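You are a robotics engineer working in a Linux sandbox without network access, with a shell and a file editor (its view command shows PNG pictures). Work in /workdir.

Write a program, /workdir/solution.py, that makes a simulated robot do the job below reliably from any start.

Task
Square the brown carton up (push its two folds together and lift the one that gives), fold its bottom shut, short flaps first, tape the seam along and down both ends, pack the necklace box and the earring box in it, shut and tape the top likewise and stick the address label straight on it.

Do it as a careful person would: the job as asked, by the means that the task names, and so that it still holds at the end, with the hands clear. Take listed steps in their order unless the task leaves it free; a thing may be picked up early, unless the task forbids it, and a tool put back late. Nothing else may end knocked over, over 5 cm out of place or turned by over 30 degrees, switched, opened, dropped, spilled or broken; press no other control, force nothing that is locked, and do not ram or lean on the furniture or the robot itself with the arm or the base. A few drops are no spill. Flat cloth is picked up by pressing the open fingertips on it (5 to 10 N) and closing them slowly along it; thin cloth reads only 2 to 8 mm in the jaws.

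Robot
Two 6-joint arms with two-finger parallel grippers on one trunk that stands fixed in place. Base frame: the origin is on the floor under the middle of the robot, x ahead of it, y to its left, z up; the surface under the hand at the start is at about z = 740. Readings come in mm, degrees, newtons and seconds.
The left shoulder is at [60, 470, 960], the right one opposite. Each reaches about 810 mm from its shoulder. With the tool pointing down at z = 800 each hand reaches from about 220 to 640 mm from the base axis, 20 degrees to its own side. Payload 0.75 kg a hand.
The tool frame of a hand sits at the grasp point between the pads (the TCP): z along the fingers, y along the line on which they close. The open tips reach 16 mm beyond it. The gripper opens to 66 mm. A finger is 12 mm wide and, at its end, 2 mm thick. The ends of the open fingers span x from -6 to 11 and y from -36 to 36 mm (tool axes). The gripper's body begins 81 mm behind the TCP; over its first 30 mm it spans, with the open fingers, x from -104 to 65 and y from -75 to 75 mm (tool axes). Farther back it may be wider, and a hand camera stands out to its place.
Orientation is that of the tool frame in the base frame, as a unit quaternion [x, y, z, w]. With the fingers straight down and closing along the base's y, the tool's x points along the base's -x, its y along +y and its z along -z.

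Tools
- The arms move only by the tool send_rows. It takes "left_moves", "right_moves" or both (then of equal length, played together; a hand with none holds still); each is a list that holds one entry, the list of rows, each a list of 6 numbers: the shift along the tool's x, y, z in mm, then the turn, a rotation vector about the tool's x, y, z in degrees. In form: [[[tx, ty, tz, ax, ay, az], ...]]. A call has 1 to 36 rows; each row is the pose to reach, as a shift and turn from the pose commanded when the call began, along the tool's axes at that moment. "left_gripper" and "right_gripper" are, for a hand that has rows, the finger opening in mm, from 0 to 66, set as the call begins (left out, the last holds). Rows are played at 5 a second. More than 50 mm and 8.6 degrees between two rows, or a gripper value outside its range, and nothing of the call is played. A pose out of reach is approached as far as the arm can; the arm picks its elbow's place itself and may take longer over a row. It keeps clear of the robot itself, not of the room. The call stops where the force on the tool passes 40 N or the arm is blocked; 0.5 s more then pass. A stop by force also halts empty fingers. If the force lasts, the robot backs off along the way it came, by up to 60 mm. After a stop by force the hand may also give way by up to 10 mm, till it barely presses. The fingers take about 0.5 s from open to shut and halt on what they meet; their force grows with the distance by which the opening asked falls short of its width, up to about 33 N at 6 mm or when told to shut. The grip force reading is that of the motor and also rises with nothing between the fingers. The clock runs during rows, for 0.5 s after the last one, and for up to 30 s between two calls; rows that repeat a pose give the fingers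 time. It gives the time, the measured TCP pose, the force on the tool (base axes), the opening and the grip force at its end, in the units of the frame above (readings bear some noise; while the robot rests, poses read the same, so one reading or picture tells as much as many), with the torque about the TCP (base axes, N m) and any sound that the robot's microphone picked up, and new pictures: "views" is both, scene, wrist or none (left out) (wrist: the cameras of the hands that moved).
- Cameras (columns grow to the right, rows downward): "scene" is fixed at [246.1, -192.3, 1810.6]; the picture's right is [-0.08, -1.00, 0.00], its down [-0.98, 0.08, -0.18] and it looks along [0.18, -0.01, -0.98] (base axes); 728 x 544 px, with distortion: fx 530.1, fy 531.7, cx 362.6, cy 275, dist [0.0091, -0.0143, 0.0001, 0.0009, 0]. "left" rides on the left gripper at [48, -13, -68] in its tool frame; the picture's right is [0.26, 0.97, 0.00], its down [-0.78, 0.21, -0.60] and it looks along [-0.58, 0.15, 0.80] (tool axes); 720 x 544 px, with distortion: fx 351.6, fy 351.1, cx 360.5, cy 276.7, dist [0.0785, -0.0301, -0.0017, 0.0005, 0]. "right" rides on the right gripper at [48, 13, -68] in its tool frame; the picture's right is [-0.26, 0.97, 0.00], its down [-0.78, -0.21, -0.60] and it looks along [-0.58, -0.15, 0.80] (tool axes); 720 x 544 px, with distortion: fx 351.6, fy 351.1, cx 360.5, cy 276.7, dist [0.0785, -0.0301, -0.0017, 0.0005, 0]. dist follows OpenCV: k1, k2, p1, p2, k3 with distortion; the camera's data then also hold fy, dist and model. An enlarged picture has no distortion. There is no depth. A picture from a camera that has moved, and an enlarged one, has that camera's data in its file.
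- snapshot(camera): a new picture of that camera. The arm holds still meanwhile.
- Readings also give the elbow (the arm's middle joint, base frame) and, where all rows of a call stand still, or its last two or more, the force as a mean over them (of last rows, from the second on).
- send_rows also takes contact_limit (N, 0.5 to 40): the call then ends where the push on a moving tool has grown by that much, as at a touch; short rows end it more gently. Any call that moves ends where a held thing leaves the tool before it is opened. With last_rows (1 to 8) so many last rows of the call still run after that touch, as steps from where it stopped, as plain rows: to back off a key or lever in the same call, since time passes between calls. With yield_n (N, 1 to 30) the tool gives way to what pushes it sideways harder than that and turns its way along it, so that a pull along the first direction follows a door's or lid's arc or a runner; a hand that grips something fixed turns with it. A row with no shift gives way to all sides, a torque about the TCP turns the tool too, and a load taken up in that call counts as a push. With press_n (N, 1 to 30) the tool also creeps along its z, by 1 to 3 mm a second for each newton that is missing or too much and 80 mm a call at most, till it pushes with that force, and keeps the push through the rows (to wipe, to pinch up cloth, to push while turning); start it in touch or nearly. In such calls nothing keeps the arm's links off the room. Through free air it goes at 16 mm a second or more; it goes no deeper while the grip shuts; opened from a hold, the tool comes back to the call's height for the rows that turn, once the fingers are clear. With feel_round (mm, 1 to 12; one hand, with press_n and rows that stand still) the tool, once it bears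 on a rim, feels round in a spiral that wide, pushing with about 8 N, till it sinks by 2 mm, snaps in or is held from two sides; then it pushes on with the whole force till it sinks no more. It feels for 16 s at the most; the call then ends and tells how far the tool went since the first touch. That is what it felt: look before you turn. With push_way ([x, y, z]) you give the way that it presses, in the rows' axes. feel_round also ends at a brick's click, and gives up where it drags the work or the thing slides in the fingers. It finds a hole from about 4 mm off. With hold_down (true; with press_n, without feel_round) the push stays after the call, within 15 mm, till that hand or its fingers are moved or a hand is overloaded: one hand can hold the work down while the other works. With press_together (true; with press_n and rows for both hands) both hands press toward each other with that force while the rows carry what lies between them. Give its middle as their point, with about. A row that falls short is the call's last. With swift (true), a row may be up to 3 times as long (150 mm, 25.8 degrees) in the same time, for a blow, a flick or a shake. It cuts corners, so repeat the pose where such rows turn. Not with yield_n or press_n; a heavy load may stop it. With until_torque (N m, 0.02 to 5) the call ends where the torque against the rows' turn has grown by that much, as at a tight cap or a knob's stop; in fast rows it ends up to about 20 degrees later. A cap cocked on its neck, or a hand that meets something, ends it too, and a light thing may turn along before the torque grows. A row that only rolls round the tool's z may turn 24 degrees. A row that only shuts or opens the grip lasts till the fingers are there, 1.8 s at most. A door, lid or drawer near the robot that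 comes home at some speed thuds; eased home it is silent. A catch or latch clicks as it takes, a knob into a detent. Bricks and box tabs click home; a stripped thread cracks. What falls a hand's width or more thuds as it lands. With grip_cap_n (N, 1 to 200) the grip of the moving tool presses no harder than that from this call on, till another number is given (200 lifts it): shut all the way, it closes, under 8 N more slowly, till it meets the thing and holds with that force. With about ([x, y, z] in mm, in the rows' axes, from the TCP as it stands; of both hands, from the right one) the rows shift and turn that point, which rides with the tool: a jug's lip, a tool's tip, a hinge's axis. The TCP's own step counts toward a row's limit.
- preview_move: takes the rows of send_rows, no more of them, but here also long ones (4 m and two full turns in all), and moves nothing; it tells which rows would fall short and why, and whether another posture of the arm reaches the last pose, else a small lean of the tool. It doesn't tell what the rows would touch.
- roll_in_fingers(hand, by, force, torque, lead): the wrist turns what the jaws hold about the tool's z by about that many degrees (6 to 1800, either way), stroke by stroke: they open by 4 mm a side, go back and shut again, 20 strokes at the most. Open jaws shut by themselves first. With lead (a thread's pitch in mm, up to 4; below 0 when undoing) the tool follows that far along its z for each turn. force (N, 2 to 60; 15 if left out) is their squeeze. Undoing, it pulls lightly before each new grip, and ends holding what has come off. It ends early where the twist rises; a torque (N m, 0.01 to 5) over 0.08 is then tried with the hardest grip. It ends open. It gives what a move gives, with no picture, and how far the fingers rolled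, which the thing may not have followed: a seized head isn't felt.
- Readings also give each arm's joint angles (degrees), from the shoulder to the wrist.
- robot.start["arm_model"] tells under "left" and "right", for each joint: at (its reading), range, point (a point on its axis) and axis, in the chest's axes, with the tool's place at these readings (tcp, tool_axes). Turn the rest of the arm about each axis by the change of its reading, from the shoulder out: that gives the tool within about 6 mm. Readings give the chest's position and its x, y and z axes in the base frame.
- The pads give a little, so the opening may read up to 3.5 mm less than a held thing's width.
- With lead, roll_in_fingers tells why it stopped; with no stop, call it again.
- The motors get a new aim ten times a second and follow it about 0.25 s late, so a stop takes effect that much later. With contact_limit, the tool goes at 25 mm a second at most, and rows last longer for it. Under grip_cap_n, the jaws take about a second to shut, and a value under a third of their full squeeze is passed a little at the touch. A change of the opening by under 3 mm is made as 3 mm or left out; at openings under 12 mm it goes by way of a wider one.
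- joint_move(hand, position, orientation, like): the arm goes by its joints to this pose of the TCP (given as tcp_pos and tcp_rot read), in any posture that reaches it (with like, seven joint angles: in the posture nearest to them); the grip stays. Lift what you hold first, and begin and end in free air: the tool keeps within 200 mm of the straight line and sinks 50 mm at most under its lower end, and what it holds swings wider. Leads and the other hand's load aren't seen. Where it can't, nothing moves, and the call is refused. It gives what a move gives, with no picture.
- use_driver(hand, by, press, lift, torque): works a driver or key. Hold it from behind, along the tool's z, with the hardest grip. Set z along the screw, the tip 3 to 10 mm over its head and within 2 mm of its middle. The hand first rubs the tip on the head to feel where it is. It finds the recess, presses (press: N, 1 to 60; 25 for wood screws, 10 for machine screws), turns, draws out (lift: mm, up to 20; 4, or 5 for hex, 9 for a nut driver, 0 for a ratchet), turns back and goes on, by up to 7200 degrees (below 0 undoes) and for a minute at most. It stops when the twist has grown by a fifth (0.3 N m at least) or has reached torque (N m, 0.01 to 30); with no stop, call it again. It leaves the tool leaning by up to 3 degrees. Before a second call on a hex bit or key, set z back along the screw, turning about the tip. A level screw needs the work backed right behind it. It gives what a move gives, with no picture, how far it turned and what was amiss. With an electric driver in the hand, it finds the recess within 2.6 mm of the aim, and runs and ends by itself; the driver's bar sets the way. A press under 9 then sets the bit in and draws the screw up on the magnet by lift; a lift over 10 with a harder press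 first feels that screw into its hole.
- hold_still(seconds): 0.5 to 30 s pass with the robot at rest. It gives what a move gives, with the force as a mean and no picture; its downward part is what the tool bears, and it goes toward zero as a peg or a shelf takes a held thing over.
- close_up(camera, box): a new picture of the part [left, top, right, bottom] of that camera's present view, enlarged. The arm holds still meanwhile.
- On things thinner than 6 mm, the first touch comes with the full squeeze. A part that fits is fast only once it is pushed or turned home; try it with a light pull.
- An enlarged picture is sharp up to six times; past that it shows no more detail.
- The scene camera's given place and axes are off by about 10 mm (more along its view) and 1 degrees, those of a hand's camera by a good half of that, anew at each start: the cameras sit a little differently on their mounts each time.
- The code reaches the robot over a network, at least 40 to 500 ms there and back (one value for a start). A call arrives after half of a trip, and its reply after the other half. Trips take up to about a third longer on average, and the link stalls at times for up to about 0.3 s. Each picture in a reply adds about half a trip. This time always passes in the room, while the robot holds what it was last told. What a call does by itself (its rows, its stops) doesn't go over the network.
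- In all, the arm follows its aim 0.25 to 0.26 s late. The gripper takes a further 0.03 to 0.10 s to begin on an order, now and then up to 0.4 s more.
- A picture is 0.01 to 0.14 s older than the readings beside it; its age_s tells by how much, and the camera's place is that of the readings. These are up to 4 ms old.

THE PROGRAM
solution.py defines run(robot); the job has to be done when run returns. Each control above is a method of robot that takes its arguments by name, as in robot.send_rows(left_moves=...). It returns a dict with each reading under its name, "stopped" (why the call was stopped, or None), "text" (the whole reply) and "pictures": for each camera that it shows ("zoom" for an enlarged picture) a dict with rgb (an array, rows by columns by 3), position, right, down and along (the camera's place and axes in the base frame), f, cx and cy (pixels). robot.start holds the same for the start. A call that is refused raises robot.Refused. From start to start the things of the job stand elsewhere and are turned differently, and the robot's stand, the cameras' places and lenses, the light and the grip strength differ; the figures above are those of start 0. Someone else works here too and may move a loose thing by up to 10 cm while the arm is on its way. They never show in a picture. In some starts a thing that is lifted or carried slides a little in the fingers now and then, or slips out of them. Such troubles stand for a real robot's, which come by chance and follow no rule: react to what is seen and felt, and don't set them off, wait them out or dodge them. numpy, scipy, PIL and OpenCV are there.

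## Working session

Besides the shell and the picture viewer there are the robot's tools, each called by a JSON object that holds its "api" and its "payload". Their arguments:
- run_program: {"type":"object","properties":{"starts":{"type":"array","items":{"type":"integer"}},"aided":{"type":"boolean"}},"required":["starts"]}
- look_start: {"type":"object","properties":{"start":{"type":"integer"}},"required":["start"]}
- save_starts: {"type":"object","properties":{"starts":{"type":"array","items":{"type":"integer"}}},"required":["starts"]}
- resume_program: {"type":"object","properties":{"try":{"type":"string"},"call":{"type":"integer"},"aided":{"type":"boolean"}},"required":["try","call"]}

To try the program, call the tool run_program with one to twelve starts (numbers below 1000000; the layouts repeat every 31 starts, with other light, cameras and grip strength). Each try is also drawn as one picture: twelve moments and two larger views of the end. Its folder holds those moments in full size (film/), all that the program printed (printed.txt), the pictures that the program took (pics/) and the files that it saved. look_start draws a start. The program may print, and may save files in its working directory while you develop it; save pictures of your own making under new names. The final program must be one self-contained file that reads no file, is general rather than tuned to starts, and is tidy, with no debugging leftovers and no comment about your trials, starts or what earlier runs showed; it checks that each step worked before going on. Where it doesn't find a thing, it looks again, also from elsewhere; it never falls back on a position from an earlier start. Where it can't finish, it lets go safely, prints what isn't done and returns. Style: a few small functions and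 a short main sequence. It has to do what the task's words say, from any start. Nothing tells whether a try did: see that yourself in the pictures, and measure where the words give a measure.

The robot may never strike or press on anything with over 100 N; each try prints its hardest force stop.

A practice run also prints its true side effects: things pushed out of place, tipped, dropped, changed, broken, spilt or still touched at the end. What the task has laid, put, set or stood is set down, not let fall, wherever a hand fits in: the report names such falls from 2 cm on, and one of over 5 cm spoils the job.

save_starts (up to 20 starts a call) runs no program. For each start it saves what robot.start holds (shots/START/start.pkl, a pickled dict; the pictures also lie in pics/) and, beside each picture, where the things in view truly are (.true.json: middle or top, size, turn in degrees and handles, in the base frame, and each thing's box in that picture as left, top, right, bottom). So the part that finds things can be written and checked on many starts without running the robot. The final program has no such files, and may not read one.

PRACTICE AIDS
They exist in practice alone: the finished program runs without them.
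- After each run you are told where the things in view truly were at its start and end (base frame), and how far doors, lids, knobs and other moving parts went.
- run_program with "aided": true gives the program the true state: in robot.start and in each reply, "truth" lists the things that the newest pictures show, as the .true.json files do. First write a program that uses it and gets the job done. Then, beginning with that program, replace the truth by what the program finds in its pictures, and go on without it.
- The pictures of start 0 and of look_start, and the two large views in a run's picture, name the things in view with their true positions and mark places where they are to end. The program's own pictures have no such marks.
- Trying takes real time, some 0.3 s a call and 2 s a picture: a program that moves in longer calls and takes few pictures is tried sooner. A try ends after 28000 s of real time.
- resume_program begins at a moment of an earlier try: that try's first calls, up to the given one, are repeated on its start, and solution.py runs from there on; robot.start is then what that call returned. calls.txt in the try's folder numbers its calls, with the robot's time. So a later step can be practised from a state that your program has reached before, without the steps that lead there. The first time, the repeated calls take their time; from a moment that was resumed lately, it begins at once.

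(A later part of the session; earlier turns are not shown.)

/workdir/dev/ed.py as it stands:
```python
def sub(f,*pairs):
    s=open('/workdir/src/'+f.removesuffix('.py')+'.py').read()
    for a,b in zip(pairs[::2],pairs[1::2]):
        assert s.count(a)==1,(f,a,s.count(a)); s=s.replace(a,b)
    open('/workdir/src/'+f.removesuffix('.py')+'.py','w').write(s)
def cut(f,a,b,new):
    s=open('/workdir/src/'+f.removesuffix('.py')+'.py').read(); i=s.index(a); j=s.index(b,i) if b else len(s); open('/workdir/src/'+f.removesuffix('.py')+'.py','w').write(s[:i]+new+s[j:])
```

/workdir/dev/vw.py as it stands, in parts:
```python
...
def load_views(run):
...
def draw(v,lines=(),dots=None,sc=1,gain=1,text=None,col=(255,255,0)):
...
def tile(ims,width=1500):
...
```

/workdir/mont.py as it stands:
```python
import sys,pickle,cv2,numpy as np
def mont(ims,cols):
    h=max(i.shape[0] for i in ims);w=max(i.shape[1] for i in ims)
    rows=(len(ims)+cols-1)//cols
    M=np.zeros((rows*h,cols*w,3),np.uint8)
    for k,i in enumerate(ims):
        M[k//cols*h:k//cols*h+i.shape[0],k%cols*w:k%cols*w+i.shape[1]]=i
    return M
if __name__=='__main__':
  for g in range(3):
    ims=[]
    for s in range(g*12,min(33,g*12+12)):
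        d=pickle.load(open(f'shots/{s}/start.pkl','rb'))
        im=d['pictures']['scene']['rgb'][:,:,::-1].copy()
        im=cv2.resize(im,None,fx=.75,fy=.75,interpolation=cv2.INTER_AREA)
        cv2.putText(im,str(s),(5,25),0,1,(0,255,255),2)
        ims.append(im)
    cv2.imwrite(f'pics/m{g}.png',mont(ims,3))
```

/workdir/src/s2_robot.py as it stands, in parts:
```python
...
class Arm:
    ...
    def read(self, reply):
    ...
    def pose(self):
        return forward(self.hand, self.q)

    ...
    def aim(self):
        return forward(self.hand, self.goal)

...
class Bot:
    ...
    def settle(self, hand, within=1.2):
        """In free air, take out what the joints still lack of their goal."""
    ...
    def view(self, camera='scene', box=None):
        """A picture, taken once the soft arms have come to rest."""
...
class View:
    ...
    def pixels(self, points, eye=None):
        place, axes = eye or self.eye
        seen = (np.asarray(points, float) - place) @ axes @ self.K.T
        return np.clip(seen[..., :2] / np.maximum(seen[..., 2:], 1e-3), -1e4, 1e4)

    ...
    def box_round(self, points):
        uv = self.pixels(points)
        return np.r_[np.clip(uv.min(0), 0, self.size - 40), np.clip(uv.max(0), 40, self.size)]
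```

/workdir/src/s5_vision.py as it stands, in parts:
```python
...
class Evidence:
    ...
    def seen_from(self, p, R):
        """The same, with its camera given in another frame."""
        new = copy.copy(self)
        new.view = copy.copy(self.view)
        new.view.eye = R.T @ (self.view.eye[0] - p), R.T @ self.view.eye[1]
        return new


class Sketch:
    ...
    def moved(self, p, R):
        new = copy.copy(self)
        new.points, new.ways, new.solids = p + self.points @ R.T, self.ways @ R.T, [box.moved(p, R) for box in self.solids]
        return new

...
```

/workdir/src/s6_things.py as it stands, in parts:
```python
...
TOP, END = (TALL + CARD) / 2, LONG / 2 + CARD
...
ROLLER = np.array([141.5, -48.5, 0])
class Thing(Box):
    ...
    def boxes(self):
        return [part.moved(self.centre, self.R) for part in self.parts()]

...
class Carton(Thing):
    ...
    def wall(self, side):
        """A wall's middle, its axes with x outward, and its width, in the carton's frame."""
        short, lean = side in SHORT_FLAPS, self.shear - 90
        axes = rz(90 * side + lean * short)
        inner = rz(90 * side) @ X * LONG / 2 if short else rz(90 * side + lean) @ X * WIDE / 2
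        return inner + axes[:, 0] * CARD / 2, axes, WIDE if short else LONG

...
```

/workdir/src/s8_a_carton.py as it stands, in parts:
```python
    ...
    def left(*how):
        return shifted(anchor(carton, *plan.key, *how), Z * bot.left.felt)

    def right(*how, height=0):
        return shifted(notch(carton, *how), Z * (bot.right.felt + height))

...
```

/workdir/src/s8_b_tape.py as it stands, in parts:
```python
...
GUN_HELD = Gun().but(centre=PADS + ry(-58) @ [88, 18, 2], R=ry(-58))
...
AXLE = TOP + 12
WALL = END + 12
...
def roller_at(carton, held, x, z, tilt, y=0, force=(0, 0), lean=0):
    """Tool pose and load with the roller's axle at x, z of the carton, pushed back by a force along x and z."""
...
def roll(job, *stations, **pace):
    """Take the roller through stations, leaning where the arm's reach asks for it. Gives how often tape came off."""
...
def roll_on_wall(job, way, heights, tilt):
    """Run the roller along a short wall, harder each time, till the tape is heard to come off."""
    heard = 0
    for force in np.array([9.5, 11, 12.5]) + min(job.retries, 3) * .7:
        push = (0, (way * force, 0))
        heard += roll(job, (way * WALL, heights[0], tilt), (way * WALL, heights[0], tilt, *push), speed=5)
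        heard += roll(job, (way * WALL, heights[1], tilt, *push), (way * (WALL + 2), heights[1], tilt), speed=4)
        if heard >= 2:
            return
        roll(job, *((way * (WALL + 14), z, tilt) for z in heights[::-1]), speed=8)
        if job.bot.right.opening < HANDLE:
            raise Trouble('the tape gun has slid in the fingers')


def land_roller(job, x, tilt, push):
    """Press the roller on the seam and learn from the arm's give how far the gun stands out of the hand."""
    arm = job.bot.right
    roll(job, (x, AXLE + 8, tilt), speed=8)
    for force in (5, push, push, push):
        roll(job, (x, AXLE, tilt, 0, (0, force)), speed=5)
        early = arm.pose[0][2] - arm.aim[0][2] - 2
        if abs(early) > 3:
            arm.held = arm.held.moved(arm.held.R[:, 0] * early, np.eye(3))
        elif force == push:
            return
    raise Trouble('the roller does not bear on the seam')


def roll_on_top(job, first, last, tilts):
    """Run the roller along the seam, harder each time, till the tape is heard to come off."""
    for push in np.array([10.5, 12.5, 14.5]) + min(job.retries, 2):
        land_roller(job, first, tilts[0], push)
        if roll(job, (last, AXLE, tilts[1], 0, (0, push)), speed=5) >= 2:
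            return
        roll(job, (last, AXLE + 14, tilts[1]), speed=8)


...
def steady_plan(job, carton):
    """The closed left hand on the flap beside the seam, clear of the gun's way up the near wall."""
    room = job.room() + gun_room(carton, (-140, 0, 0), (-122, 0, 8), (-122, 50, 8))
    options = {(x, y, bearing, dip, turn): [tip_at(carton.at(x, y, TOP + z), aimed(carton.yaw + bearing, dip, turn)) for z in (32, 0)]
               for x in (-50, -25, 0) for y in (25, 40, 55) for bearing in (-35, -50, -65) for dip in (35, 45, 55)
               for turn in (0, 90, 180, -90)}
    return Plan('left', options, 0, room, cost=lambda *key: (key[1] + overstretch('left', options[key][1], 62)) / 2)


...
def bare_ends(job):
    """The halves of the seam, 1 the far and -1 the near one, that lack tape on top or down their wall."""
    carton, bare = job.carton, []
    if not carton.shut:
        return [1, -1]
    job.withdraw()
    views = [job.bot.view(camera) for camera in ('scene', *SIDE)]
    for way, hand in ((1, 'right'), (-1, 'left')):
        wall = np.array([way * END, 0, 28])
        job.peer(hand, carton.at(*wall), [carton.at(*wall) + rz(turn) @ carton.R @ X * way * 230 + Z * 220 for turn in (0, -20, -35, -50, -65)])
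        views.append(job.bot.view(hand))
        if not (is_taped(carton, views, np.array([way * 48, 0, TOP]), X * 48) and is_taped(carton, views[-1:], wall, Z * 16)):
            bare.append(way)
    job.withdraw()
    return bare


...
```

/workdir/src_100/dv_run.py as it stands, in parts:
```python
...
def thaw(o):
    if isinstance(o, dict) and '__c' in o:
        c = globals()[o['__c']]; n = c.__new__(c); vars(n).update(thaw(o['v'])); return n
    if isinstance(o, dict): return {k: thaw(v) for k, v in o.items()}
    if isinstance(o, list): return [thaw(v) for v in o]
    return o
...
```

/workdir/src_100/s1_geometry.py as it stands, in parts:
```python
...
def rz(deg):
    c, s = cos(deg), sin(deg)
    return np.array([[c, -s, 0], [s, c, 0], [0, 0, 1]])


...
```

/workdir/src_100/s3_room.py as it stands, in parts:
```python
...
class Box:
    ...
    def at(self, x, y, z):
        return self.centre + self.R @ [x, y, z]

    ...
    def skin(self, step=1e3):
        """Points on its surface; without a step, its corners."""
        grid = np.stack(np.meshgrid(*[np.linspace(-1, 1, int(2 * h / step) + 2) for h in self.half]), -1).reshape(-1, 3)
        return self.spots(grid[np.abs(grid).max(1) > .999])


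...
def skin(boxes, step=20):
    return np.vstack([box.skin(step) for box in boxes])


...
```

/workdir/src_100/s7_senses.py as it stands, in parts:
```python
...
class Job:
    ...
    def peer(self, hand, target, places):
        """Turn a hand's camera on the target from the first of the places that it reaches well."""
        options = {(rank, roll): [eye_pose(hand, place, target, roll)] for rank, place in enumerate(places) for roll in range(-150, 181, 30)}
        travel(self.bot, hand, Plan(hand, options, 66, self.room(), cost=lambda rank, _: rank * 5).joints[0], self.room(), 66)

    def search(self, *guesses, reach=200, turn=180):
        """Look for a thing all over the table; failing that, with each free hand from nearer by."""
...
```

```bash
cd /workdir; cat > src/dv_c4.py <<'E'
def lean_trial(job):
    bot = job.bot; log = bot.robot
    F = pickle.load(open('/workdir/runs/101_start24/fits.pkl', 'rb')); V = pickle.load(open('/workdir/runs/101_start24/views.pkl', 'rb'))
    job.things['carton'] = c = thaw(F[34][2])
    g0, g = thaw(F[32][1])[0], thaw(F[32][2])
    R = g0.R @ GUN_HELD.R.T; p = g0.centre - R @ GUN_HELD.centre
    bot.right.held = g.seen_from(p, R); job.things.pop('tape gun', None); bot.left.busy = False
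    def go(lean, *st, **k):
        before = len(bot.sounds); bot.go('right', *(roller_at(c, bot.right.held, *s, lean=lean) for s in st), **k); return bot.sounds[before:]
    def tell(tag):
        a = bot.right; gun = a.held.moved(*a.pose); r = c.R.T @ (gun.at(*ROLLER) - c.centre); ax = c.R.T @ gun.R[:, 2]
        bot.view('scene', bot.whole_views['scene'].box_round(skin(c.boxes(), 1e3) + 0)); bot.view('left'); t = log.last.get('red tape gun'); T = log.last.get('brown carton')
        print(tag, 'roller', r, 'axis roll %.1f yaw %.1f' % (np.degrees(np.arcsin(ax[2])), np.degrees(np.arcsin(ax[0]))), 'J', a.q.round(), 'view', len(log.views)-1, 'truth', t and (t['centre'], t['yaw'], t['tilt']), 'mine', gun.centre)
    go(4, (-88, 100, 10)); bot.settle('right')
    job.peer('left', c.at(-70, 0, TOP), [c.at(-70, 0, TOP) + c.R @ rz(turn) @ [-220, 0, 50] for turn in (0, -15, -30, -45)])
    for lean, y, x in ((4, 0, -88), (4, 10, -88), (4, -10, -88), (0, 0, -88), (-3, 0, -88), (8, 0, -88)):
        try:
            s = go(lean, (x, AXLE + 14, 10, y), (x, AXLE + 8, 10, y), speed=8)
            s += go(lean, (x, AXLE, 10, y, (0, 11)), speed=5)
            s += go(lean, (x + 40, AXLE, 12, y, (0, 11)), speed=5)
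            print(lean, y, s, 'e', c.R.T @ (bot.right.pose[0] - bot.right.aim[0])); tell('  ')
            go(lean, (x + 40, AXLE + 14, 12, y), speed=8)
        except NoWay as e: print(lean, y, e)
STEPS = [('x', lean_trial)] * 9
E
RECOVER=0 EXTRA=c4 LAST=4 ./mkr 101_start24 372; python3 - <<'E'
import pickle
c=pickle.load(open('/workdir/runs/101_start24/cps.pkl','rb')); print([(k,v[0],v[1]) for k,v in c.items() if 300<k<400])
E
```

```text
[(336, 3, 'tape_near_half'), (392, 3, 'put_gun_down')]
```

{"api": "resume_program", "payload": {"try": "101_start24", "call": 372, "aided": true}}

```text
start 24: the program ran to its end; ended at 850 s after 42 calls; force stops 0; side effects: tape gun is still touched; picture: runs/102_start24/film.png
truly, at the start (base frame, mm): brown carton middle [406.0, -10.0, 742.0], turned -68.0 degrees; necklace box middle [398.0, 215.0, 755.0], turned 90.0 degrees; brown carton inside top [365.0, -26.0, 818.0], turned -68.0 degrees; earring box middle [417.0, 301.0, 757.0], turned -179.0 degrees; address label middle [543.0, 224.0, 815.0], turned -76.0 degrees; brown carton left bottom flap middle [316.0, -13.0, 748.0], turned to 0.0 degrees (shut 90.0, open 0.0); label feeder middle [580.0, 233.0, 777.0], turned -76.0 degrees; brown carton front bottom flap middle [324.0, -43.0, 742.0], turned to 0.0 degrees (shut 90.0, open 0.0); brown carton left wall middle [395.0, 18.0, 748.0], turned to 2.0 degrees (shut 90.0, open 0.0); brown carton back bottom flap middle [379.0, -182.0, 751.0], turned to 0.0 degrees (shut 90.0, open 0.0); brown carton left top flap middle [474.0, 49.0, 748.0], turned to 0.0 degrees (shut 90.0, open 0.0); brown carton back wall middle [462.0, -149.0, 751.0], turned to 178.0 degrees (shut 90.0,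 open 0.0); duster middle [386.0, 502.0, 760.0], its own corners [[372.0, 521.0, 741.0], [335.0, 430.0, 746.0], [440.0, 440.0, 741.0], [442.0, 612.0, 741.0]], 18% lying open; brown carton front top flap middle [489.0, 23.0, 742.0], turned to 0.0 degrees (shut 90.0, open 0.0); brown carton back top flap middle [544.0, -117.0, 751.0], turned to 0.0 degrees (shut 90.0, open 0.0)
truly, at the end (base frame, mm): brown carton middle [342.0, -122.0, 866.0], turned -52.0 degrees; necklace box middle [398.0, 215.0, 755.0], turned 90.0 degrees; brown carton inside top [403.0, -75.0, 911.0], turned -52.0 degrees; earring box middle [417.0, 301.0, 757.0], turned -179.0 degrees; address label middle [543.0, 224.0, 815.0], turned -76.0 degrees; brown carton left wall middle [340.0, 7.0, 866.0], turned to 87.4 degrees (shut 90.0, open 0.0); red tape gun middle [343.0, -41.0, 1088.0], turned 105.0 degrees; brown carton left bottom flap middle [361.0, -24.0, 909.0], turned to 96.2 degrees (shut 90.0, open 0.0); brown carton left top flap middle [340.0, 7.0, 782.0], turned to -0.0 degrees (shut 90.0, open 0.0); brown carton front bottom flap middle [372.0, -99.0, 917.0], turned to 90.5 degrees (shut 90.0, open 0.0); brown carton back bottom flap middle [437.0, -56.0, 917.0], turned to 90.4 degrees (shut 90.0, open 0.0); brown carton back wall middle [468.0, -33.0, 866.0], turned to 92.6 degrees (shut 90.0, open 0.0); brown carton back top flap middle [467.0, -33.0, 778.0], turned to 0.9 degrees (shut 90.0, open 0.0); brown carton front top flap middle [343.0, -121.0, 778.0], turned to 1.3 degrees (shut 90.0, open 0.0); brown carton right bottom flap middle [448.0, -131.0, 910.0], turned to 95.1 degrees (shut 90.0, open 0.0); brown carton right wall middle [470.0, -162.0, 866.0], turned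 to 87.4 degrees (shut 90.0, open 0.0)
truly, parts that move: brown carton left bottom flap turns from 90 (shut) to 0 (open) degrees: 0 at the start, 0 to 160.8 on the way, 96.2 at the end; brown carton front bottom flap turns from 90 (shut) to 0 (open) degrees: 0 at the start, -2.2 to 90.5 on the way, 90.5 at the end; brown carton left wall turns from 90 (shut) to 0 (open) degrees: 2 at the start, 2 to 135 on the way, 87.4 at the end; brown carton back bottom flap turns from 90 (shut) to 0 (open) degrees: 0 at the start, -4.1 to 90.5 on the way, 90.4 at the end; brown carton left top flap turns from 90 (shut) to 0 (open) degrees: 0 at the start, 0 to 0 on the way, -0 at the end; brown carton back wall turns from 90 (shut) to 0 (open) degrees: 178 at the start, 45 to 178 on the way, 92.6 at the end; brown carton front top flap turns from 90 (shut) to 0 (open) degrees: 0 at the start, 0 to 2.1 on the way, 1.3 at the end; brown carton back top flap turns from 90 (shut) to 0 (open) degrees: 0 at the start, 0 to 1.7 on the way, 0.9 at the end
4 0 [] e [-2.6 -5.6  5.1]
   roller [-54.5  -5.2  69.8] axis roll 4.1 yaw 0.5 J [50. 11. 58.  5. 81. 17.] view 1 truth ([344.0, -35.0, 1080.0], 125.0, 89) mine [ 347.8  -40.1 1083.7]
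4 10 ['rip', 'rip'] e [-2.3 -7.2  4.8]
   roller [-55.1   2.4  69.5] axis roll 3.9 yaw 0.7 J [50. 13. 55.  5. 82. 17.] view 3 truth ([351.0, -29.0, 1080.0], 126.0, 90) mine [ 354.4  -35.2 1083.5]
4 -10 [] e [-2.5 -7.3  5.3]
   roller [-53.6 -16.4  69.9] axis roll 4.2 yaw 0.3 J [50.  8. 62.  5. 80. 17.] view 5 truth ([335.0, -42.0, 1080.0], 125.0, 89) mine [ 338.7  -47.3 1083.7]
0 0 [] e [-2.3 -5.6  5. ]
   roller [-53.2  -4.   69.6] axis roll 0.4 yaw 0.2 J [49. 19. 45.  6. 90. 17.] view 7 truth ([353.0, -29.0, 1080.0], 141.0, 93) mine [ 356.8  -34.3 1083.7]
-3 0 the right hand does not reach [ 366.  -20. 1189.]
8 0 [] e [-2.4 -7.6  6.2]
   roller [-54.1  -5.6  71.1] axis roll 8.4 yaw 0.5 J [51.  3. 70.  4. 72. 17.] view 9 truth ([336.0, -41.0, 1081.0], 106.0, 84) mine [ 338.6  -47.3 1083.8]
ALL STEPS RAN
calls 414 robot s 849 real s 138 cpu 2 MB 124
```

```bash
cd /workdir; cat > /tmp/a.py <<'E'
exec(open('dev/vw.py').read())
V=load_views('102_start24')
c=thaw(pickle.load(open('runs/101_start24/fits.pkl','rb'))[34][2])
ims=[]
for k in (1,3,5,7,9):
    v=V[k]; uv=v.pixels(c.at(-60,0,TOP)[None])[0].astype(int)
    im=draw(v,[[c.at(-105,0,TOP),c.at(105,0,TOP)],[c.at(-105,-75,TOP),c.at(-105,75,TOP)]],sc=2,gain=1.3)
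    ims.append(im[max(0,2*uv[1]-170):2*uv[1]+170,max(0,2*uv[0]-240):2*uv[0]+240])
tile(ims)
E
python3 /tmp/a.py
```

```text
(no output)
```

View /workdir/pics/a.png

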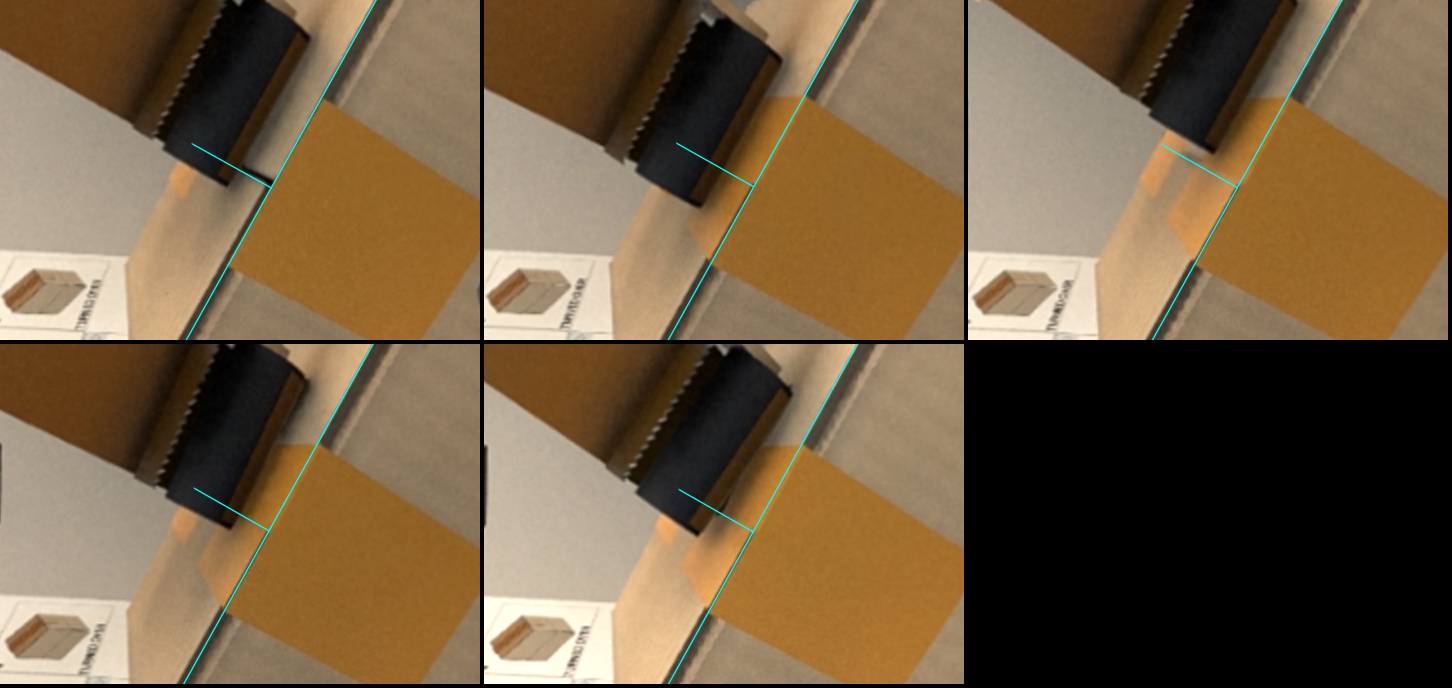

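```bash
cd /workdir; cat > /tmp/a.py <<'E'
import glob,re,numpy as np
from collections import defaultdict
D=defaultdict(list)
for f in sorted(glob.glob('runs/10[01]_start*/log.txt')):
    for l in open(f):
        m=re.search(r'roll \(([-\d.]+), ([-\d.]+)\) rips (\d+) e \[(.*?)\]',l)
        if m:
            e=[float(x) for x in m[4].split()]; D[(float(m[1]),round(float(m[2])/30)*30)].append((int(m[3]),*e))
for k,v in D.items():
    v=np.array(v); print(k,len(v),'e mean',v[:,1:].mean(0).round(1),'sd',v[:,1:].std(0).round(1),'ey by rips',{int(r):(int((v[:,0]==r).sum()),v[v[:,0]==r,2].mean().round(1)) for r in np.unique(v[:,0])})
E
python3 /tmp/a.py; cat dev/seat.py | head -30; sed -n '/^def joint_lag/,/^def /p' src/s1_geometry.py
```

```text
(15.0, 60) 136 e mean [-2.1 -2.2  2. ] sd [1.7 1.3 2.9] ey by rips {0: (77, np.float64(-2.2)), 1: (59, np.float64(-2.2))}
(100.0, 60) 65 e mean [-2.9 -2.5 -1.5] sd [2.5 1.2 4.5] ey by rips {0: (15, np.float64(-2.5)), 2: (30, np.float64(-2.6)), 3: (20, np.float64(-2.4))}
(120.5, 30) 55 e mean [-3.4 -3.2  1.8] sd [2.1 0.9 1.5] ey by rips {0: (9, np.float64(-2.8)), 1: (46, np.float64(-3.3))}
(122.5, 0) 65 e mean [-3.8 -0.8  1.3] sd [2.3 1.2 5. ] ey by rips {0: (15, np.float64(-1.5)), 1: (7, np.float64(-0.7)), 2: (36, np.float64(-0.4)), 3: (7, np.float64(-1.1))}
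(-120.5, 0) 53 e mean [-0.1 -2.8 -2.2] sd [1.1 1.2 1.8] ey by rips {0: (28, np.float64(-2.4)), 1: (25, np.float64(-3.3))}
(-122.5, 60) 53 e mean [-0.1  0.7 -1. ] sd [1.  1.1 2.3] ey by rips {0: (3, np.float64(1.0)), 2: (50, np.float64(0.7))}
(-88.0, 60) 125 e mean [ 1.2 -2.9  4. ] sd [1.3 1.2 2.2] ey by rips {0: (58, np.float64(-3.2)), 1: (67, np.float64(-2.7))}
(30.0, 60) 62 e mean [-2.6 -4.4  2.2] sd [1.4 1.3 0.8] ey by rips {0: (13, np.float64(-5.5)), 1: (1, np.float64(-5.6)), 2: (3, np.float64(-5.3)), 3: (32, np.float64(-4.1)), 4: (13, np.float64(-3.6))}
(120.5, 60) 10 e mean [-4.3 -2.7  1. ] sd [1.6 1.1 3.2] ey by rips {0: (7, np.float64(-2.6)), 1: (3, np.float64(-2.8))}
exec(open('/workdir/dev/vw.py').read())
import os
NEAR=0
def marks(self, view, place, most=9999):
    R, origin = rz(place[2]), np.r_[place[:2], 0]
    keep = np.linspace(0, len(self.points) - 1, min(most, len(self.points))).astype(int)
    eye=(view.eye[0] - origin) @ R
    keep = keep[in_sight(eye, self.points[keep], self.solids)&(np.linalg.norm(self.points[keep]-eye,axis=1)>NEAR)]
    points = origin + self.points[keep] @ R.T
    run = view.pixels(points + self.ways[keep] @ R.T) - view.pixels(points)
    direction = np.round(heading(run.T) * DIRECTIONS / 180).astype(int) % DIRECTIONS
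    return points, np.where(self.colours[keep] < 0, direction, DIRECTIONS + self.colours[keep]), self.weights[keep]
Sketch.marks=marks
def seat(evs,gun0):
    plane = gun0.centre, gun0.R @ rx(-90)
    evidences=[e.seen_from(*plane) for e in evs]
    gun=gun0.seen_from(*plane)
    pried = [gun.but(centre=gun.R @ (rz(angle) - np.eye(3)) @ [88, 18, 0], R=gun.R @ rz(angle)) for angle in (-5, -2.5, 0, 2.5, 5)]
    seen = best_fit(evidences, pried, 25, 15)
    q,s=judge(evidences, seen.sketch(), seen.place)
    g=gun.placed(seen.place).moved(*plane)
    d=g.seen_from(gun0.centre,gun0.R)
    grip=d.R.T@(np.array([-88,-18,-2.])-d.centre)
    return g,seen.moved(*plane),d.centre,heading(d.R[[0,2],0]),q,s,grip
if __name__=='__main__':
  for run in sys.argv[1:]:
    F=pickle.load(open(f'/workdir/runs/{run}/fits.pkl','rb'))
    for k,f in enumerate(F):
        if f[5]!=['seat']: continue
        vs,g,r=get_fit(run,k); evs=[Evidence(v) for v in vs]; T=all_truth(vs).get('red tape gun')
def joint_lag(hand, q, way, load):
    """How far the soft joints must be told beyond q, given the way they last moved and the load on the tool."""
    p, R, axes, points = chain(hand, q)
    _, _, elbow, wrist = points[:4]
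    masses = ((.8, (points[0] + elbow) / 2, 2), (.3, elbow * .7 + wrist * .3, 3), (.4, elbow * .2 + wrist * .8, 4),
              (.15, wrist + R[:, 2] * 50, 5), (.55, p - R @ [10, 0, 105], 6))
    own = np.zeros(6)
    for mass, place, count in masses:
        own[:count] += mass * .00981 * (np.cross(place - points, -Z) * axes).sum(1)[:count]
    extra = np.cross(axes, p - points) @ load[:3] / 1000 + axes @ load[3:]
    return SAG * own - GIVE * extra + way * (FRICTION + LOAD_FRICTION * np.abs(own + extra))
```

```bash
cd /workdir; python3 - <<'E'
exec(open('dev/ed.py').read())
sub('s8_b_tape','''    """Run the roller along a short wall, harder each time, till the tape is heard to come off."""
    heard = 0
    for force in np.array([9.5, 11, 12.5]) + min(job.retries, 3) * .7:
        push = (0, (way * force, 0))
        heard += roll(job, (way * WALL, heights[0], tilt), (way * WALL, heights[0], tilt, *push), speed=5)
        heard += roll(job, (way * WALL, heights[1], tilt, *push), (way * (WALL + 2), heights[1], tilt), speed=4)
        if heard >= 2:
            return
        roll(job, *((way * (WALL + 14), z, tilt) for z in heights[::-1]), speed=8)
''','''    """Run the roller along a short wall till the tape is heard to come off, each time harder and on another track."""
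    heard, (first, last) = 0, heights
    for force, y in ((9.5, 2), (11, 10), (12.5, -5)):
        push = (way * (force + min(job.retries, 3) * .7), 0)
        heard += roll(job, (way * WALL, first, tilt, y), (way * WALL, first, tilt, y, push), speed=5)
        heard += roll(job, (way * WALL, last, tilt, y, push), (way * (WALL + 2), last, tilt, y), speed=4)
        if heard >= 2:
            return
        roll(job, *((way * (WALL + 14), z, tilt, y) for z in (last, first)), speed=8)
''',
'''def land_roller(job, x, tilt, push):''','''def land_roller(job, x, y, tilt, push):''',
'''    roll(job, (x, AXLE + 8, tilt), speed=8)
    for force in (5, push, push, push):
        roll(job, (x, AXLE, tilt, 0, (0, force)), speed=5)''','''    roll(job, (x, AXLE + 8, tilt, y), speed=8)
    for force in (5, push, push, push):
        roll(job, (x, AXLE, tilt, y, (0, force)), speed=5)''',
'''    """Run the roller along the seam, harder each time, till the tape is heard to come off."""
    for push in np.array([10.5, 12.5, 14.5]) + min(job.retries, 2):
        land_roller(job, first, tilts[0], push)
        if roll(job, (last, AXLE, tilts[1], 0, (0, push)), speed=5) >= 2:
            return
        roll(job, (last, AXLE + 14, tilts[1]), speed=8)
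''','''    """The same along the seam. Under the load the arm gives way toward -y."""
    for force, y in ((10.5, 5), (12, 14), (13.5, -4)):
        push = force + min(job.retries, 2)
        land_roller(job, first, y, tilts[0], push)
        if roll(job, (last, AXLE, tilts[1], y, (0, push)), speed=5) >= 2:
            return
        roll(job, (last, AXLE + 14, tilts[1], y), speed=8)
''',
'''np.array([way * 48, 0, TOP]), X * 48)''','''np.array([way * 48 + 10, 0, TOP]), X * (48 - way * 10))''')
sub('s8_b_tape','''    """The same along the seam. Under the load the arm gives way toward -y."""''','''    """Run the roller along the seam as on a wall. Its tracks allow for the arm's giving way toward -y."""''')
E
W=200 ./lg 101_start37 185 215
```

```text
194 sq 15 (4,16) 15.3 [464,-115,742] give 1.1 felt 0.4 0.4 le[-0.7 1.3 -0.2] re[-1.6 0.4 1.1]
197 sq 31 (8,16) 31.5 [464,-115,742] give 1.1 felt 0.4 0.4 le[-0.8 1.2 -0.2] re[-0.7 0.5 1.5]
204 TROUBLE Trouble('stopped in row 19 (right hand): the force on the tool passed its limit at 40 N (the readings are from after the stop)') ['square_carton:2354','square_up:1711','go:340','follow:266
208 views 75 {'brown carton': ([476,-119,742],-90,0),'necklace box': ([428,238,755],-135,0),'earring box': ([321,291,757],157,0)}
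208 RECOVER
```

```bash
cd /workdir; W=260 ./lg 101_start37 150 300 | cut -c1-260; sed -n 1711p runs/101_start37/solution.py; sed -n 196,206p runs/101_start37/calls.txt; cat runs/101_start37/printed.txt | head; grep -h "force right\|force left" runs/10[01]_start*/log.txt | sed 's/^[0-9]* [0-9]*s *//' | awk '{k=$2" "$6" "$7; n[k]++; if($3>m[k])m[k]=$3} END{for(k in n)print k,n[k],m[k]}' | sort -k5 -n
```

```text
155 F15 e<drag_flat [389 -124 -96] q0.51 s1 rls err [0.9 0.8 -0.3] yaw 0.2 tilt 0 shear 2/2 flaps [0,0,0,0]/[-,0,0,0]
158 force left 31 J3 47 ['drag_flat','square_carton']
166 F16 l<drag_flat [464 -189 -90] q0.52 s2.6 rls err [0.7 0.2 -0.2] yaw 0.7 tilt 0 flaps [0,0,0,0]/[-,-,-,-]
166 SQUARE_UP
172 F17 e<square_up [464 -189 -90] q0.56 s2 rls err [1.3 0.3 -0.1] yaw 0.5 tilt 0 shear 2/2 flaps [0,0,0,0]/[0,0,0,0]
194 sq 15 (4,16) 15.3 [464,-115,742] give 1.1 felt 0.4 0.4 le[-0.7 1.3 -0.2] re[-1.6 0.4 1.1]
197 sq 31 (8,16) 31.5 [464,-115,742] give 1.1 felt 0.4 0.4 le[-0.8 1.2 -0.2] re[-0.7 0.5 1.5]
204 TROUBLE Trouble('stopped in row 19 (right hand): the force on the tool passed its limit at 40 N (the readings are from after the stop)') ['square_carton:2354','square_up:1711','go:340','follow:2668','follow:337','play:317']
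208 views 75 {'brown carton': ([476,-119,742],-90,0),'necklace box': ([428,238,755],-135,0),'earring box': ([321,291,757],157,0)}
208 RECOVER
224 F19 find<recover [472 -105 -94] q0.62 s2.9 rlsrls err [1.1 0.9 -0.2] yaw 0.5 tilt 0 flaps [0,0,0,0]/[0,0,-,-]
226 F20 find<recover tape g [494 -617 1] q0.66 s1 ls no truth
228 F21 find<find_item earrin [324 294 68] q0.78 s1.8 rs err [2.9 3 0.7]
228 packed earring box False (array([-383 ,-61.4,181.4]),-19,0)
230 F22 find<find_item neckla [431 240 -45] q0.93 s1.9 rs err [2.7 2.4 0.5]
230 packed necklace box False (array([-338.5,-63.4,70.6]),49,0)
230 == 3 fold and tape the bottom
230 STAND_UP
236 F23 e<move_by_flap [472 -105 -94] q0.66 s2.2 rls err [1.9 0.7 -0.1] yaw 0.5 tilt 0 shear 87/86.7 flaps [0,0,0,0]/[0,0,0,0]
250 F24 l<move_by_flap [389 -277 -88] q0.70 s2 rls err [2.9 0.6 -0.5] yaw -0 shear 85.5/85 flaps [0,0,0,0]/[0,0,0,0]
250 CARRY
255 F25 e<move_by_flap [388 -277 -88] q0.69 s1.5 rls err [2.5 1.4 -0.5] yaw -0.3 shear 85.5/85 flaps [-3,0,0,0]/[0,0,0,0]
270 F26 l<move_by_flap [394 -82 -51] q0.75 s2.6 rls err [1.8 0.7 -0.5] yaw -0.5 shear 85.5/None flaps [0,0,0,0]/[0,-,0,0]
270 FOLD_SHORT_FLAPS
276 F27 e<fold_short_flaps [394 -83 -50] q0.70 s1.7 rls err [2.4 0.4 -0.5] yaw -0.3 shear 85.5/85 flaps [0,0,0,0]/[0,0,0,0]
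284 F28 l<fold_short_flaps [394 -83 -50] q0.77 s2.6 rls err [1.3 0.5 -0.5] yaw 0.2 flaps [59,-3,62,0]/[60,-,60,-2]
284 CRIMP 0
289 F29 e<crimp [395 -83 -50] q0.74 s2 rls err [1.5 0.6 -0.5] yaw -0 shear 87/87.3 flaps [59,-3,65,0]/[60,-1,60,-2]
299 F30 l<crimp [395 -93 -50] q0.73 s2.7 rls err [1.5 1.3 -0.5] yaw -0 flaps [115,-3,59,0]/[117,-,60,-1]
299 CRIMP 2
    bot.go('right', *(right(angle, 0, 0, 8) for angle in range(100, 141, 10)), speed=8)
196 335.1 s hold_still
197 335.2 s snapshot
198 339.5 s send_rows
199 341.5 s send_rows
200 348.1 s hold_still
201 351.3 s send_rows
202 356.1 s send_rows
203 356.9 s joint_move
204 357.8 s joint_move
205 359.4 s hold_still
206 359.5 s snapshot
  STOP 356s call 202 stopped in row 19 (right hand): the force on the tool passed its limit at 40 N (the readin
  call 204 ['go', 'follow', 'follow', 'play']
Trying again: stopped in row 19 (right hand): the force on the tool passed its limit at 40 N (the readings are from after the stop).
  STOP 537s call 306 stopped in row 1 (right hand): the held thing left the tool; the commanded pose is now the
  call 793 ['shut_top', 'shut_and_tape']
Trying again: a part of the seam has no tape.
ALL STEPS RAN
calls 983 robot s 1883 real s 2377 cpu 150 MB 397
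left ['feel_table', 'square_up'] 1 29
right ['crimp', 'shut_and_tape'] 1 30
left ['drag_flat', 'square_carton'] 6 31
left ['push_flaps', 'spread_long_flaps'] 3 31
right ['land_roller', 'roll_on_top'] 9 31
right ['park_gun', 'tape_near_half'] 8 31
right ['square_up', 'square_carton'] 3 31
right ['swing', 'travel'] 14 31
right ['tape_far_half', 'shut_and_tape'] 7 31
left ['opens', '<genexpr>'] 3 32
left ['rise', 'leave'] 8 32
right ['dab', 'press_label'] 1 32
right ['roll_on_top', 'tape_near_half'] 4 32
left ['settle', 'settle'] 7 33
right ['rise', 'leave'] 14 33
right ['settle', 'settle'] 36 33
right ['tape_near_half', 'shut_and_tape'] 39 33
left ['swing', 'travel'] 76 34
right ['roll_on_wall', 'tape_far_half'] 10 34
right ['roll_on_wall', 'tape_near_half'] 38 34
left ['bear_down', 'tape_near_half'] 10 35
right ['feel_table', 'square_up'] 6 36
right ['put_gun_down', 'put_down'] 1 36
```

```bash
cd /workdir; OMP_NUM_THREADS=1 timeout 500 python3 dev/dry.py 10 18 24 2>&1 | tail -12; RECOVER=4 EXTRA=b1 ./mkr
```

```text
10 sq [439. -87. -81.] b [395. -85. -50.] top [395. -40. -50.] t [410. -90. -86.]  staged 1 13s 
     low {} hits {'roll_on_wall.r.mate': 3, 'peel_label.l.label ': 0, 'lay_label.l.carton': -2} tilts []
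18 sq [ 465. -280.  -90.] b [395. -85. -50.] top [395. -40. -50.] t [410. -90. -86.]  staged 1 14s 
     low {} hits {'roll_on_wall.r.mate': 2, 'peel_label.l.label ': -1, 'lay_label.l.carton': -2} tilts []
24 sq [ 450. -200.  -90.] b [395. -85. -50.] top [395. -40. -50.] t [410. -90. -86.]  staged 0 14s 
     low {} hits {'roll_on_wall.r.mate': 3, 'peel_label.l.label ': -4, 'lay_label.l.carton': -2} tilts []
```

```bash
cd /workdir; python3 - <<'E'
exec(open('dev/ed.py').read())
sub('s8_b_tape',"(-140, 0, 0), (-122, 0, 8), (-122, 50, 8))","(-140, 0, 0), (-122, 0, 8, 6), (-122, 50, 8, 6))")
E
OMP_NUM_THREADS=1 timeout 560 python3 dev/dry.py 2>&1 | grep -v "^[0-9]* sq" | sort | uniq -c | sort -rn | head -40; RECOVER=4 EXTRA=b1 ./mkr
```

```text
      5      low {} hits {'peel_label.l.label ': -4, 'lay_label.l.carton': -2} tilts []
      3      low {} hits {'peel_label.l.label ': 0, 'lay_label.l.carton': 0} tilts []
      3      low {} hits {'peel_label.l.label ': -4, 'lay_label.l.carton': 0} tilts []
      3      low {} hits {'peel_label.l.label ': -4, 'lay_label.l.carton': -1} tilts []
      3      low {} hits {'peel_label.l.label ': -1, 'lay_label.l.carton': 0} tilts []
      2      low {} hits {'peel_label.l.label ': 0, 'lay_label.l.carton': -1} tilts []
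      2      low {} hits {'peel_label.l.label ': -1, 'lay_label.l.carton': -2} tilts []
      1      low {} hits {'sweep': 3, 'peel_label.l.label ': 0, 'lay_label.l.carton': -2} tilts []
      1      low {} hits {'rise.l.TAB': 11, 'peel_label.l.label ': 0, 'lay_label.l.carton': -1} tilts []
      1      low {} hits {'peel_label.l.label ': 0, 'lay_label.l.carton': -2} tilts []
      1      low {} hits {'peel_label.l.label ': -1, 'lay_label.l.carton': -1} tilts []
      1      low {'drag_flat.l': -22} hits {'peel_label.l.label ': -4, 'lay_label.l.carton': -2} tilts []
      1      low {'drag_flat.l': -22, 'peel_label.l': -7} hits {'peel_label.l.label ': 0, 'peel_label.l.carton': -2, 'lay_label.l.carton': -1} tilts []
      1      low {'drag_flat.l': -20, 'move_by_flap.r': -6, 'clasp.l': -7} hits {'rise.l.TAB': 12, 'roll_on_wall.r.mate': 2, 'move.l.label ': 0, 'move.l.TAB': 9, 'peel_label.l.label ': -1, 'peel_label.l.carton': -1, 'lay_label.l.carton': -2} tilts []
      1      low {'best.l': -6} hits {'rise.l.TAB': 12, 'peel_label.l.label ': -4, 'lay_label.l.carton': -2} tilts []
      1      low {'best.l': -16} hits {'peel_label.l.label ': 0, 'lay_label.l.carton': -1} tilts []
      1      low {'best.l': -14} hits {'peel_label.l.label ': -1, 'peel_label.l.fixed': 0, 'lay_label.l.carton': 0} tilts [(0, -15, 16)]
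```

{"api": "run_program", "payload": {"starts": [18,20,22,23,25,26,28,29,30,41,24,46], "aided": true}}

```text
start 18: the program ran to its end; ended at 1714 s after 782 calls; force stops 0; side effects: none; picture: runs/103_start18/film.png
truly, at the start (base frame, mm): brown carton middle [428.0, -113.0, 742.0], turned -77.0 degrees; necklace box middle [367.0, 114.0, 755.0], turned -56.0 degrees; brown carton inside top [385.0, -124.0, 818.0], turned -77.0 degrees; earring box middle [441.0, 235.0, 757.0], turned 74.0 degrees; address label middle [552.0, 115.0, 815.0], turned -76.0 degrees; brown carton left bottom flap middle [339.0, -104.0, 748.0], turned to 0.0 degrees (shut 90.0, open 0.0); brown carton front bottom flap middle [342.0, -134.0, 742.0], turned to 0.0 degrees (shut 90.0, open 0.0); brown carton left wall middle [421.0, -84.0, 748.0], turned to 2.0 degrees (shut 90.0, open 0.0); brown carton back bottom flap middle [377.0, -280.0, 751.0], turned to 0.0 degrees (shut 90.0, open 0.0); brown carton back wall middle [463.0, -259.0, 751.0], turned to 178.0 degrees (shut 90.0, open 0.0); brown carton left top flap middle [504.0, -64.0, 748.0], turned to 0.0 degrees (shut 90.0, open 0.0); brown carton front top flap middle [515.0, -93.0, 742.0], turned to 0.0 degrees (shut 90.0, open 0.0); label feeder middle [589.0, 125.0, 777.0], turned -76.0 degrees; brown carton back top flap middle [550.0, -238.0, 751.0], turned to 0.0 degrees (shut 90.0, open 0.0); duster middle [385.0, 452.0, 760.0], its own corners [[372.0, 471.0, 741.0], [334.0, 380.0, 746.0], [440.0, 391.0, 741.0], [441.0, 562.0, 741.0]], 18% lying open
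truly, at the end (base frame, mm): brown carton middle [462.0, 18.0, 792.0], turned -49.0 degrees; necklace box middle [429.0, -10.0, 762.0], turned -138.0 degrees; earring box middle [378.0, -55.0, 764.0], turned 39.0 degrees; address label middle [552.0, 115.0, 815.0], turned -76.0 degrees; red tape gun middle [286.0, -256.0, 769.0], turned -58.0 degrees; brown carton back wall middle [349.0, -87.0, 792.0], turned to 92.2 degrees (shut 90.0, open 0.0); brown carton back top flap middle [372.0, -67.0, 866.0], turned to 53.2 degrees (shut 90.0, open 0.0); brown carton right top flap middle [450.0, -87.0, 840.0], turned to 88.7 degrees (shut 90.0, open 0.0); brown carton left top flap middle [361.0, 18.0, 835.0], turned to 95.6 degrees (shut 90.0, open 0.0); brown carton right bottom flap middle [450.0, -87.0, 745.0], turned to 89.7 degrees (shut 90.0, open 0.0); brown carton right wall middle [476.0, -115.0, 792.0], turned to 87.8 degrees (shut 90.0, open 0.0); brown carton left wall middle [335.0, 46.0, 792.0], turned to 87.8 degrees (shut 90.0, open 0.0); brown carton front bottom flap middle [433.0, -7.0, 742.0], turned to 90.0 degrees (shut 90.0, open 0.0); brown carton front top flap middle [438.0, -2.0, 866.0], turned to 53.3 degrees (shut 90.0, open 0.0)
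truly, parts that move: brown carton left bottom flap turns from 90 (shut) to 0 (open) degrees: 0 at the start, 0 to 157.4 on the way, 89.7 at the end; brown carton front bottom flap turns from 90 (shut) to 0 (open) degrees: 0 at the start, -2.4 to 90.5 on the way, 90 at the end; brown carton left wall turns from 90 (shut) to 0 (open) degrees: 2 at the start, 2 to 135 on the way, 87.8 at the end; brown carton back bottom flap turns from 90 (shut) to 0 (open) degrees: 0 at the start, -3.1 to 90.5 on the way, 90 at the end; brown carton back wall turns from 90 (shut) to 0 (open) degrees: 178 at the start, 45 to 178 on the way, 92.2 at the end; brown carton left top flap turns from 90 (shut) to 0 (open) degrees: 0 at the start, 0 to 157.5 on the way, 95.6 at the end; brown carton front top flap turns from 90 (shut) to 0 (open) degrees: 0 at the start, -38 to 90.3 on the way, 53.3 at the end; brown carton back top flap turns from 90 (shut) to 0 (open) degrees: 0 at the start, -36.6 to 90.3 on the way, 53.2 at the end
ween the fingers.
  SHORT 1619s call 721 ["right hand out of reach, approached as far as the arm can: row 4 (row 4: the arm would meet the robot's body; short by 8.0 mm and 0.0 degrees)"]
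  SHORT 1620s call 722 ["right hand out of reach, approached as far as the arm can: row 1 (row 1: the arm would meet the robot's body; short by 40.0 mm and 1.0 degrees)"]
  SHORT 1621s call 723 ["right hand out of reach, approached as far as the arm can: row 1 (row 1: the arm would meet the robot's body; short by 37.0 mm and 1.0 degrees)"]
  SHORT 1622s call 724 ["right hand out of reach, approached as far as the arm can: row 1 (row 1: the arm would meet the robot's body; short by 39.0 mm and 1.0 degrees)"]
  call 726 ['put_gun_back', 'bring_gun', 'move_gun', 'drag_gun']
Trying again: the handle is not between the fingers.
  SHORT 1661s call 747 ["right hand out of reach, approached as far as the arm can: row 4 (row 4: the arm would meet the robot's body; short by 11.0 mm and 0.0 degrees)"]
  SHORT 1662s call 748 ["right hand out of reach, approached as far as the arm can: row 1 (row 1: the arm would meet the robot's body; short by 40.0 mm and 1.0 degrees)"]
  SHORT 1663s call 749 ["right hand out of reach, approached as far as the arm can: row 1 (row 1: the arm would meet the robot's body; short by 39.0 mm and 1.0 degrees)"]
  SHORT 1664s call 750 ["right hand out of reach, approached as far as the arm can: row 1 (row 1: the arm would meet the robot's body; short by 39.0 mm and 1.0 degrees)"]
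  call 752 ['put_gun_back', 'bring_gun', 'move_gun', 'drag_gun']
Trying again: the handle is not between the fingers.
  SHORT 1704s call 773 ["right hand out of reach, approached as far as the arm can: row 5 (row 5: the arm would meet the robot's body; short by 19.0 mm and 0.0 degrees)"]
  SHORT 1705s call 774 ["right hand out of reach, approached as far as the arm can: row 1 (row 1: the arm would meet the robot's body; short by 30.0 mm and 1.0 degrees)"]
  SHORT 1706s call 775 ["right hand out of reach, approached as far as the arm can: row 1 (row 1: the arm would meet the robot's body; short by 30.0 mm and 1.0 degrees)"]
  SHORT 1707s call 776 ["right hand out of reach, approached as far as the arm can: row 1 (row 1: the arm would meet the robot's body; short by 30.0 mm and 1.0 degrees)"]
  call 778 ['put_gun_back', 'bring_gun', 'move_gun', 'drag_gun']
FAILED 6 fold and tape the top Trouble('the handle is not between the fingers')
calls 782 robot s 1712 real s 2341 cpu 181 MB 685

start 20: the program ran to its end; ended at 1611 s after 821 calls; force stops 0; side effects: none; picture: runs/103_start20/film.png
truly, at the start (base frame, mm): brown carton middle [513.0, -197.0, 742.0], turned -113.0 degrees; necklace box middle [476.0, 27.0, 755.0], turned 25.0 degrees; brown carton inside top [472.0, -180.0, 818.0], turned -113.0 degrees; earring box middle [358.0, 181.0, 757.0], turned -101.0 degrees; address label middle [612.0, 126.0, 815.0], turned -77.0 degrees; brown carton back bottom flap middle [373.0, -301.0, 751.0], turned to 0.0 degrees (shut 90.0, open 0.0); brown carton front bottom flap middle [431.0, -162.0, 742.0], turned to 0.0 degrees (shut 90.0, open 0.0); brown carton left bottom flap middle [446.0, -136.0, 748.0], turned to 0.0 degrees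 (shut 90.0, open 0.0); brown carton back wall middle [455.0, -335.0, 751.0], turned to 178.0 degrees (shut 90.0, open 0.0); brown carton left wall middle [525.0, -169.0, 748.0], turned to 2.0 degrees (shut 90.0, open 0.0); brown carton back top flap middle [537.0, -369.0, 751.0], turned to 0.0 degrees (shut 90.0, open 0.0); brown carton left top flap middle [603.0, -202.0, 748.0], turned to 0.0 degrees (shut 90.0, open 0.0); brown carton front top flap middle [595.0, -231.0, 742.0], turned to 0.0 degrees (shut 90.0, open 0.0); label feeder middle [649.0, 135.0, 777.0], turned -77.0 degrees; duster middle [436.0, 402.0, 760.0], its own corners [[422.0, 421.0, 741.0], [385.0, 330.0, 746.0], [490.0, 340.0, 741.0], [492.0, 512.0, 741.0]], 18% lying open
truly, at the end (base frame, mm): brown carton middle [455.0, 12.0, 792.0], turned -52.0 degrees; address label middle [421.0, -14.0, 845.0], turned -142.0 degrees
truly, parts that move: brown carton back bottom flap turns from 90 (shut) to 0 (open) degrees: 0 at the start, -3.4 to 90.5 on the way, 90 at the end; brown carton front bottom flap turns from 90 (shut) to 0 (open) degrees: 0 at the start, -2.3 to 90.5 on the way, 90 at the end; brown carton left bottom flap turns from 90 (shut) to 0 (open) degrees: 0 at the start, 0 to 157.9 on the way, 89.7 at the end; brown carton back wall turns from 90 (shut) to 0 (open) degrees: 178 at the start, 45 to 178 on the way, 91.7 at the end; brown carton left wall turns from 90 (shut) to 0 (open) degrees: 2 at the start, 2 to 135 on the way, 88.3 at the end; brown carton back top flap turns from 90 (shut) to 0 (open) degrees: 0 at the start, -38.2 to 90.4 on the way, 90.3 at the end; brown carton left top flap turns from 90 (shut) to 0 (open) degrees: 0 at the start, 0 to 156 on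 the way, 94.5 at the end; brown carton front top flap turns from 90 (shut) to 0 (open) degrees: 0 at the start, -36.7 to 90.5 on the way, 90.4 at the end
  STOP 505s call 280 stopped in row 2 (right hand): the held thing left the tool; the commanded pose is now the
ALL STEPS RAN
calls 821 robot s 1609 real s 2355 cpu 135 MB 397

start 22: the program ran to its end; ended at 1721 s after 806 calls; force stops 0; side effects: none; picture: runs/103_start22/film.png
truly, at the start (base frame, mm): brown carton middle [441.0, -93.0, 742.0], turned -120.0 degrees; necklace box middle [350.0, 136.0, 755.0], turned -107.0 degrees; brown carton inside top [403.0, -70.0, 818.0], turned -120.0 degrees; earring box middle [451.0, 307.0, 757.0], turned 72.0 degrees; address label middle [568.0, 312.0, 815.0], turned -124.0 degrees; label feeder middle [599.0, 291.0, 777.0], turned -124.0 degrees; brown carton left bottom flap middle [383.0, -24.0, 748.0], turned to 0.0 degrees (shut 90.0, open 0.0); brown carton back bottom flap middle [289.0, -177.0, 751.0], turned to 0.0 degrees (shut 90.0, open 0.0); brown carton front bottom flap middle [365.0, -48.0, 742.0], turned to 0.0 degrees (shut 90.0, open 0.0); brown carton back wall middle [365.0, -222.0, 751.0], turned to 178.0 degrees (shut 90.0, open 0.0); brown carton left wall middle [457.0, -67.0, 748.0], turned to 2.0 degrees (shut 90.0, open 0.0); duster middle [386.0, 552.0, 760.0], its own corners [[372.0, 571.0, 741.0], [335.0, 480.0, 746.0], [440.0, 490.0, 741.0], [442.0, 662.0, 741.0]], 18% lying open; brown carton back top flap middle [442.0, -267.0, 751.0], turned to 0.0 degrees (shut 90.0, open 0.0); brown carton left top flap middle [530.0, -110.0, 748.0], turned to 0.0 degrees (shut 90.0, open 0.0); brown carton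 front top flap middle [518.0, -138.0, 742.0], turned to 0.0 degrees (shut 90.0, open 0.0)
truly, at the end (base frame, mm): brown carton middle [471.0, 17.0, 792.0], turned -50.0 degrees; address label middle [442.0, -9.0, 845.0], turned -140.0 degrees
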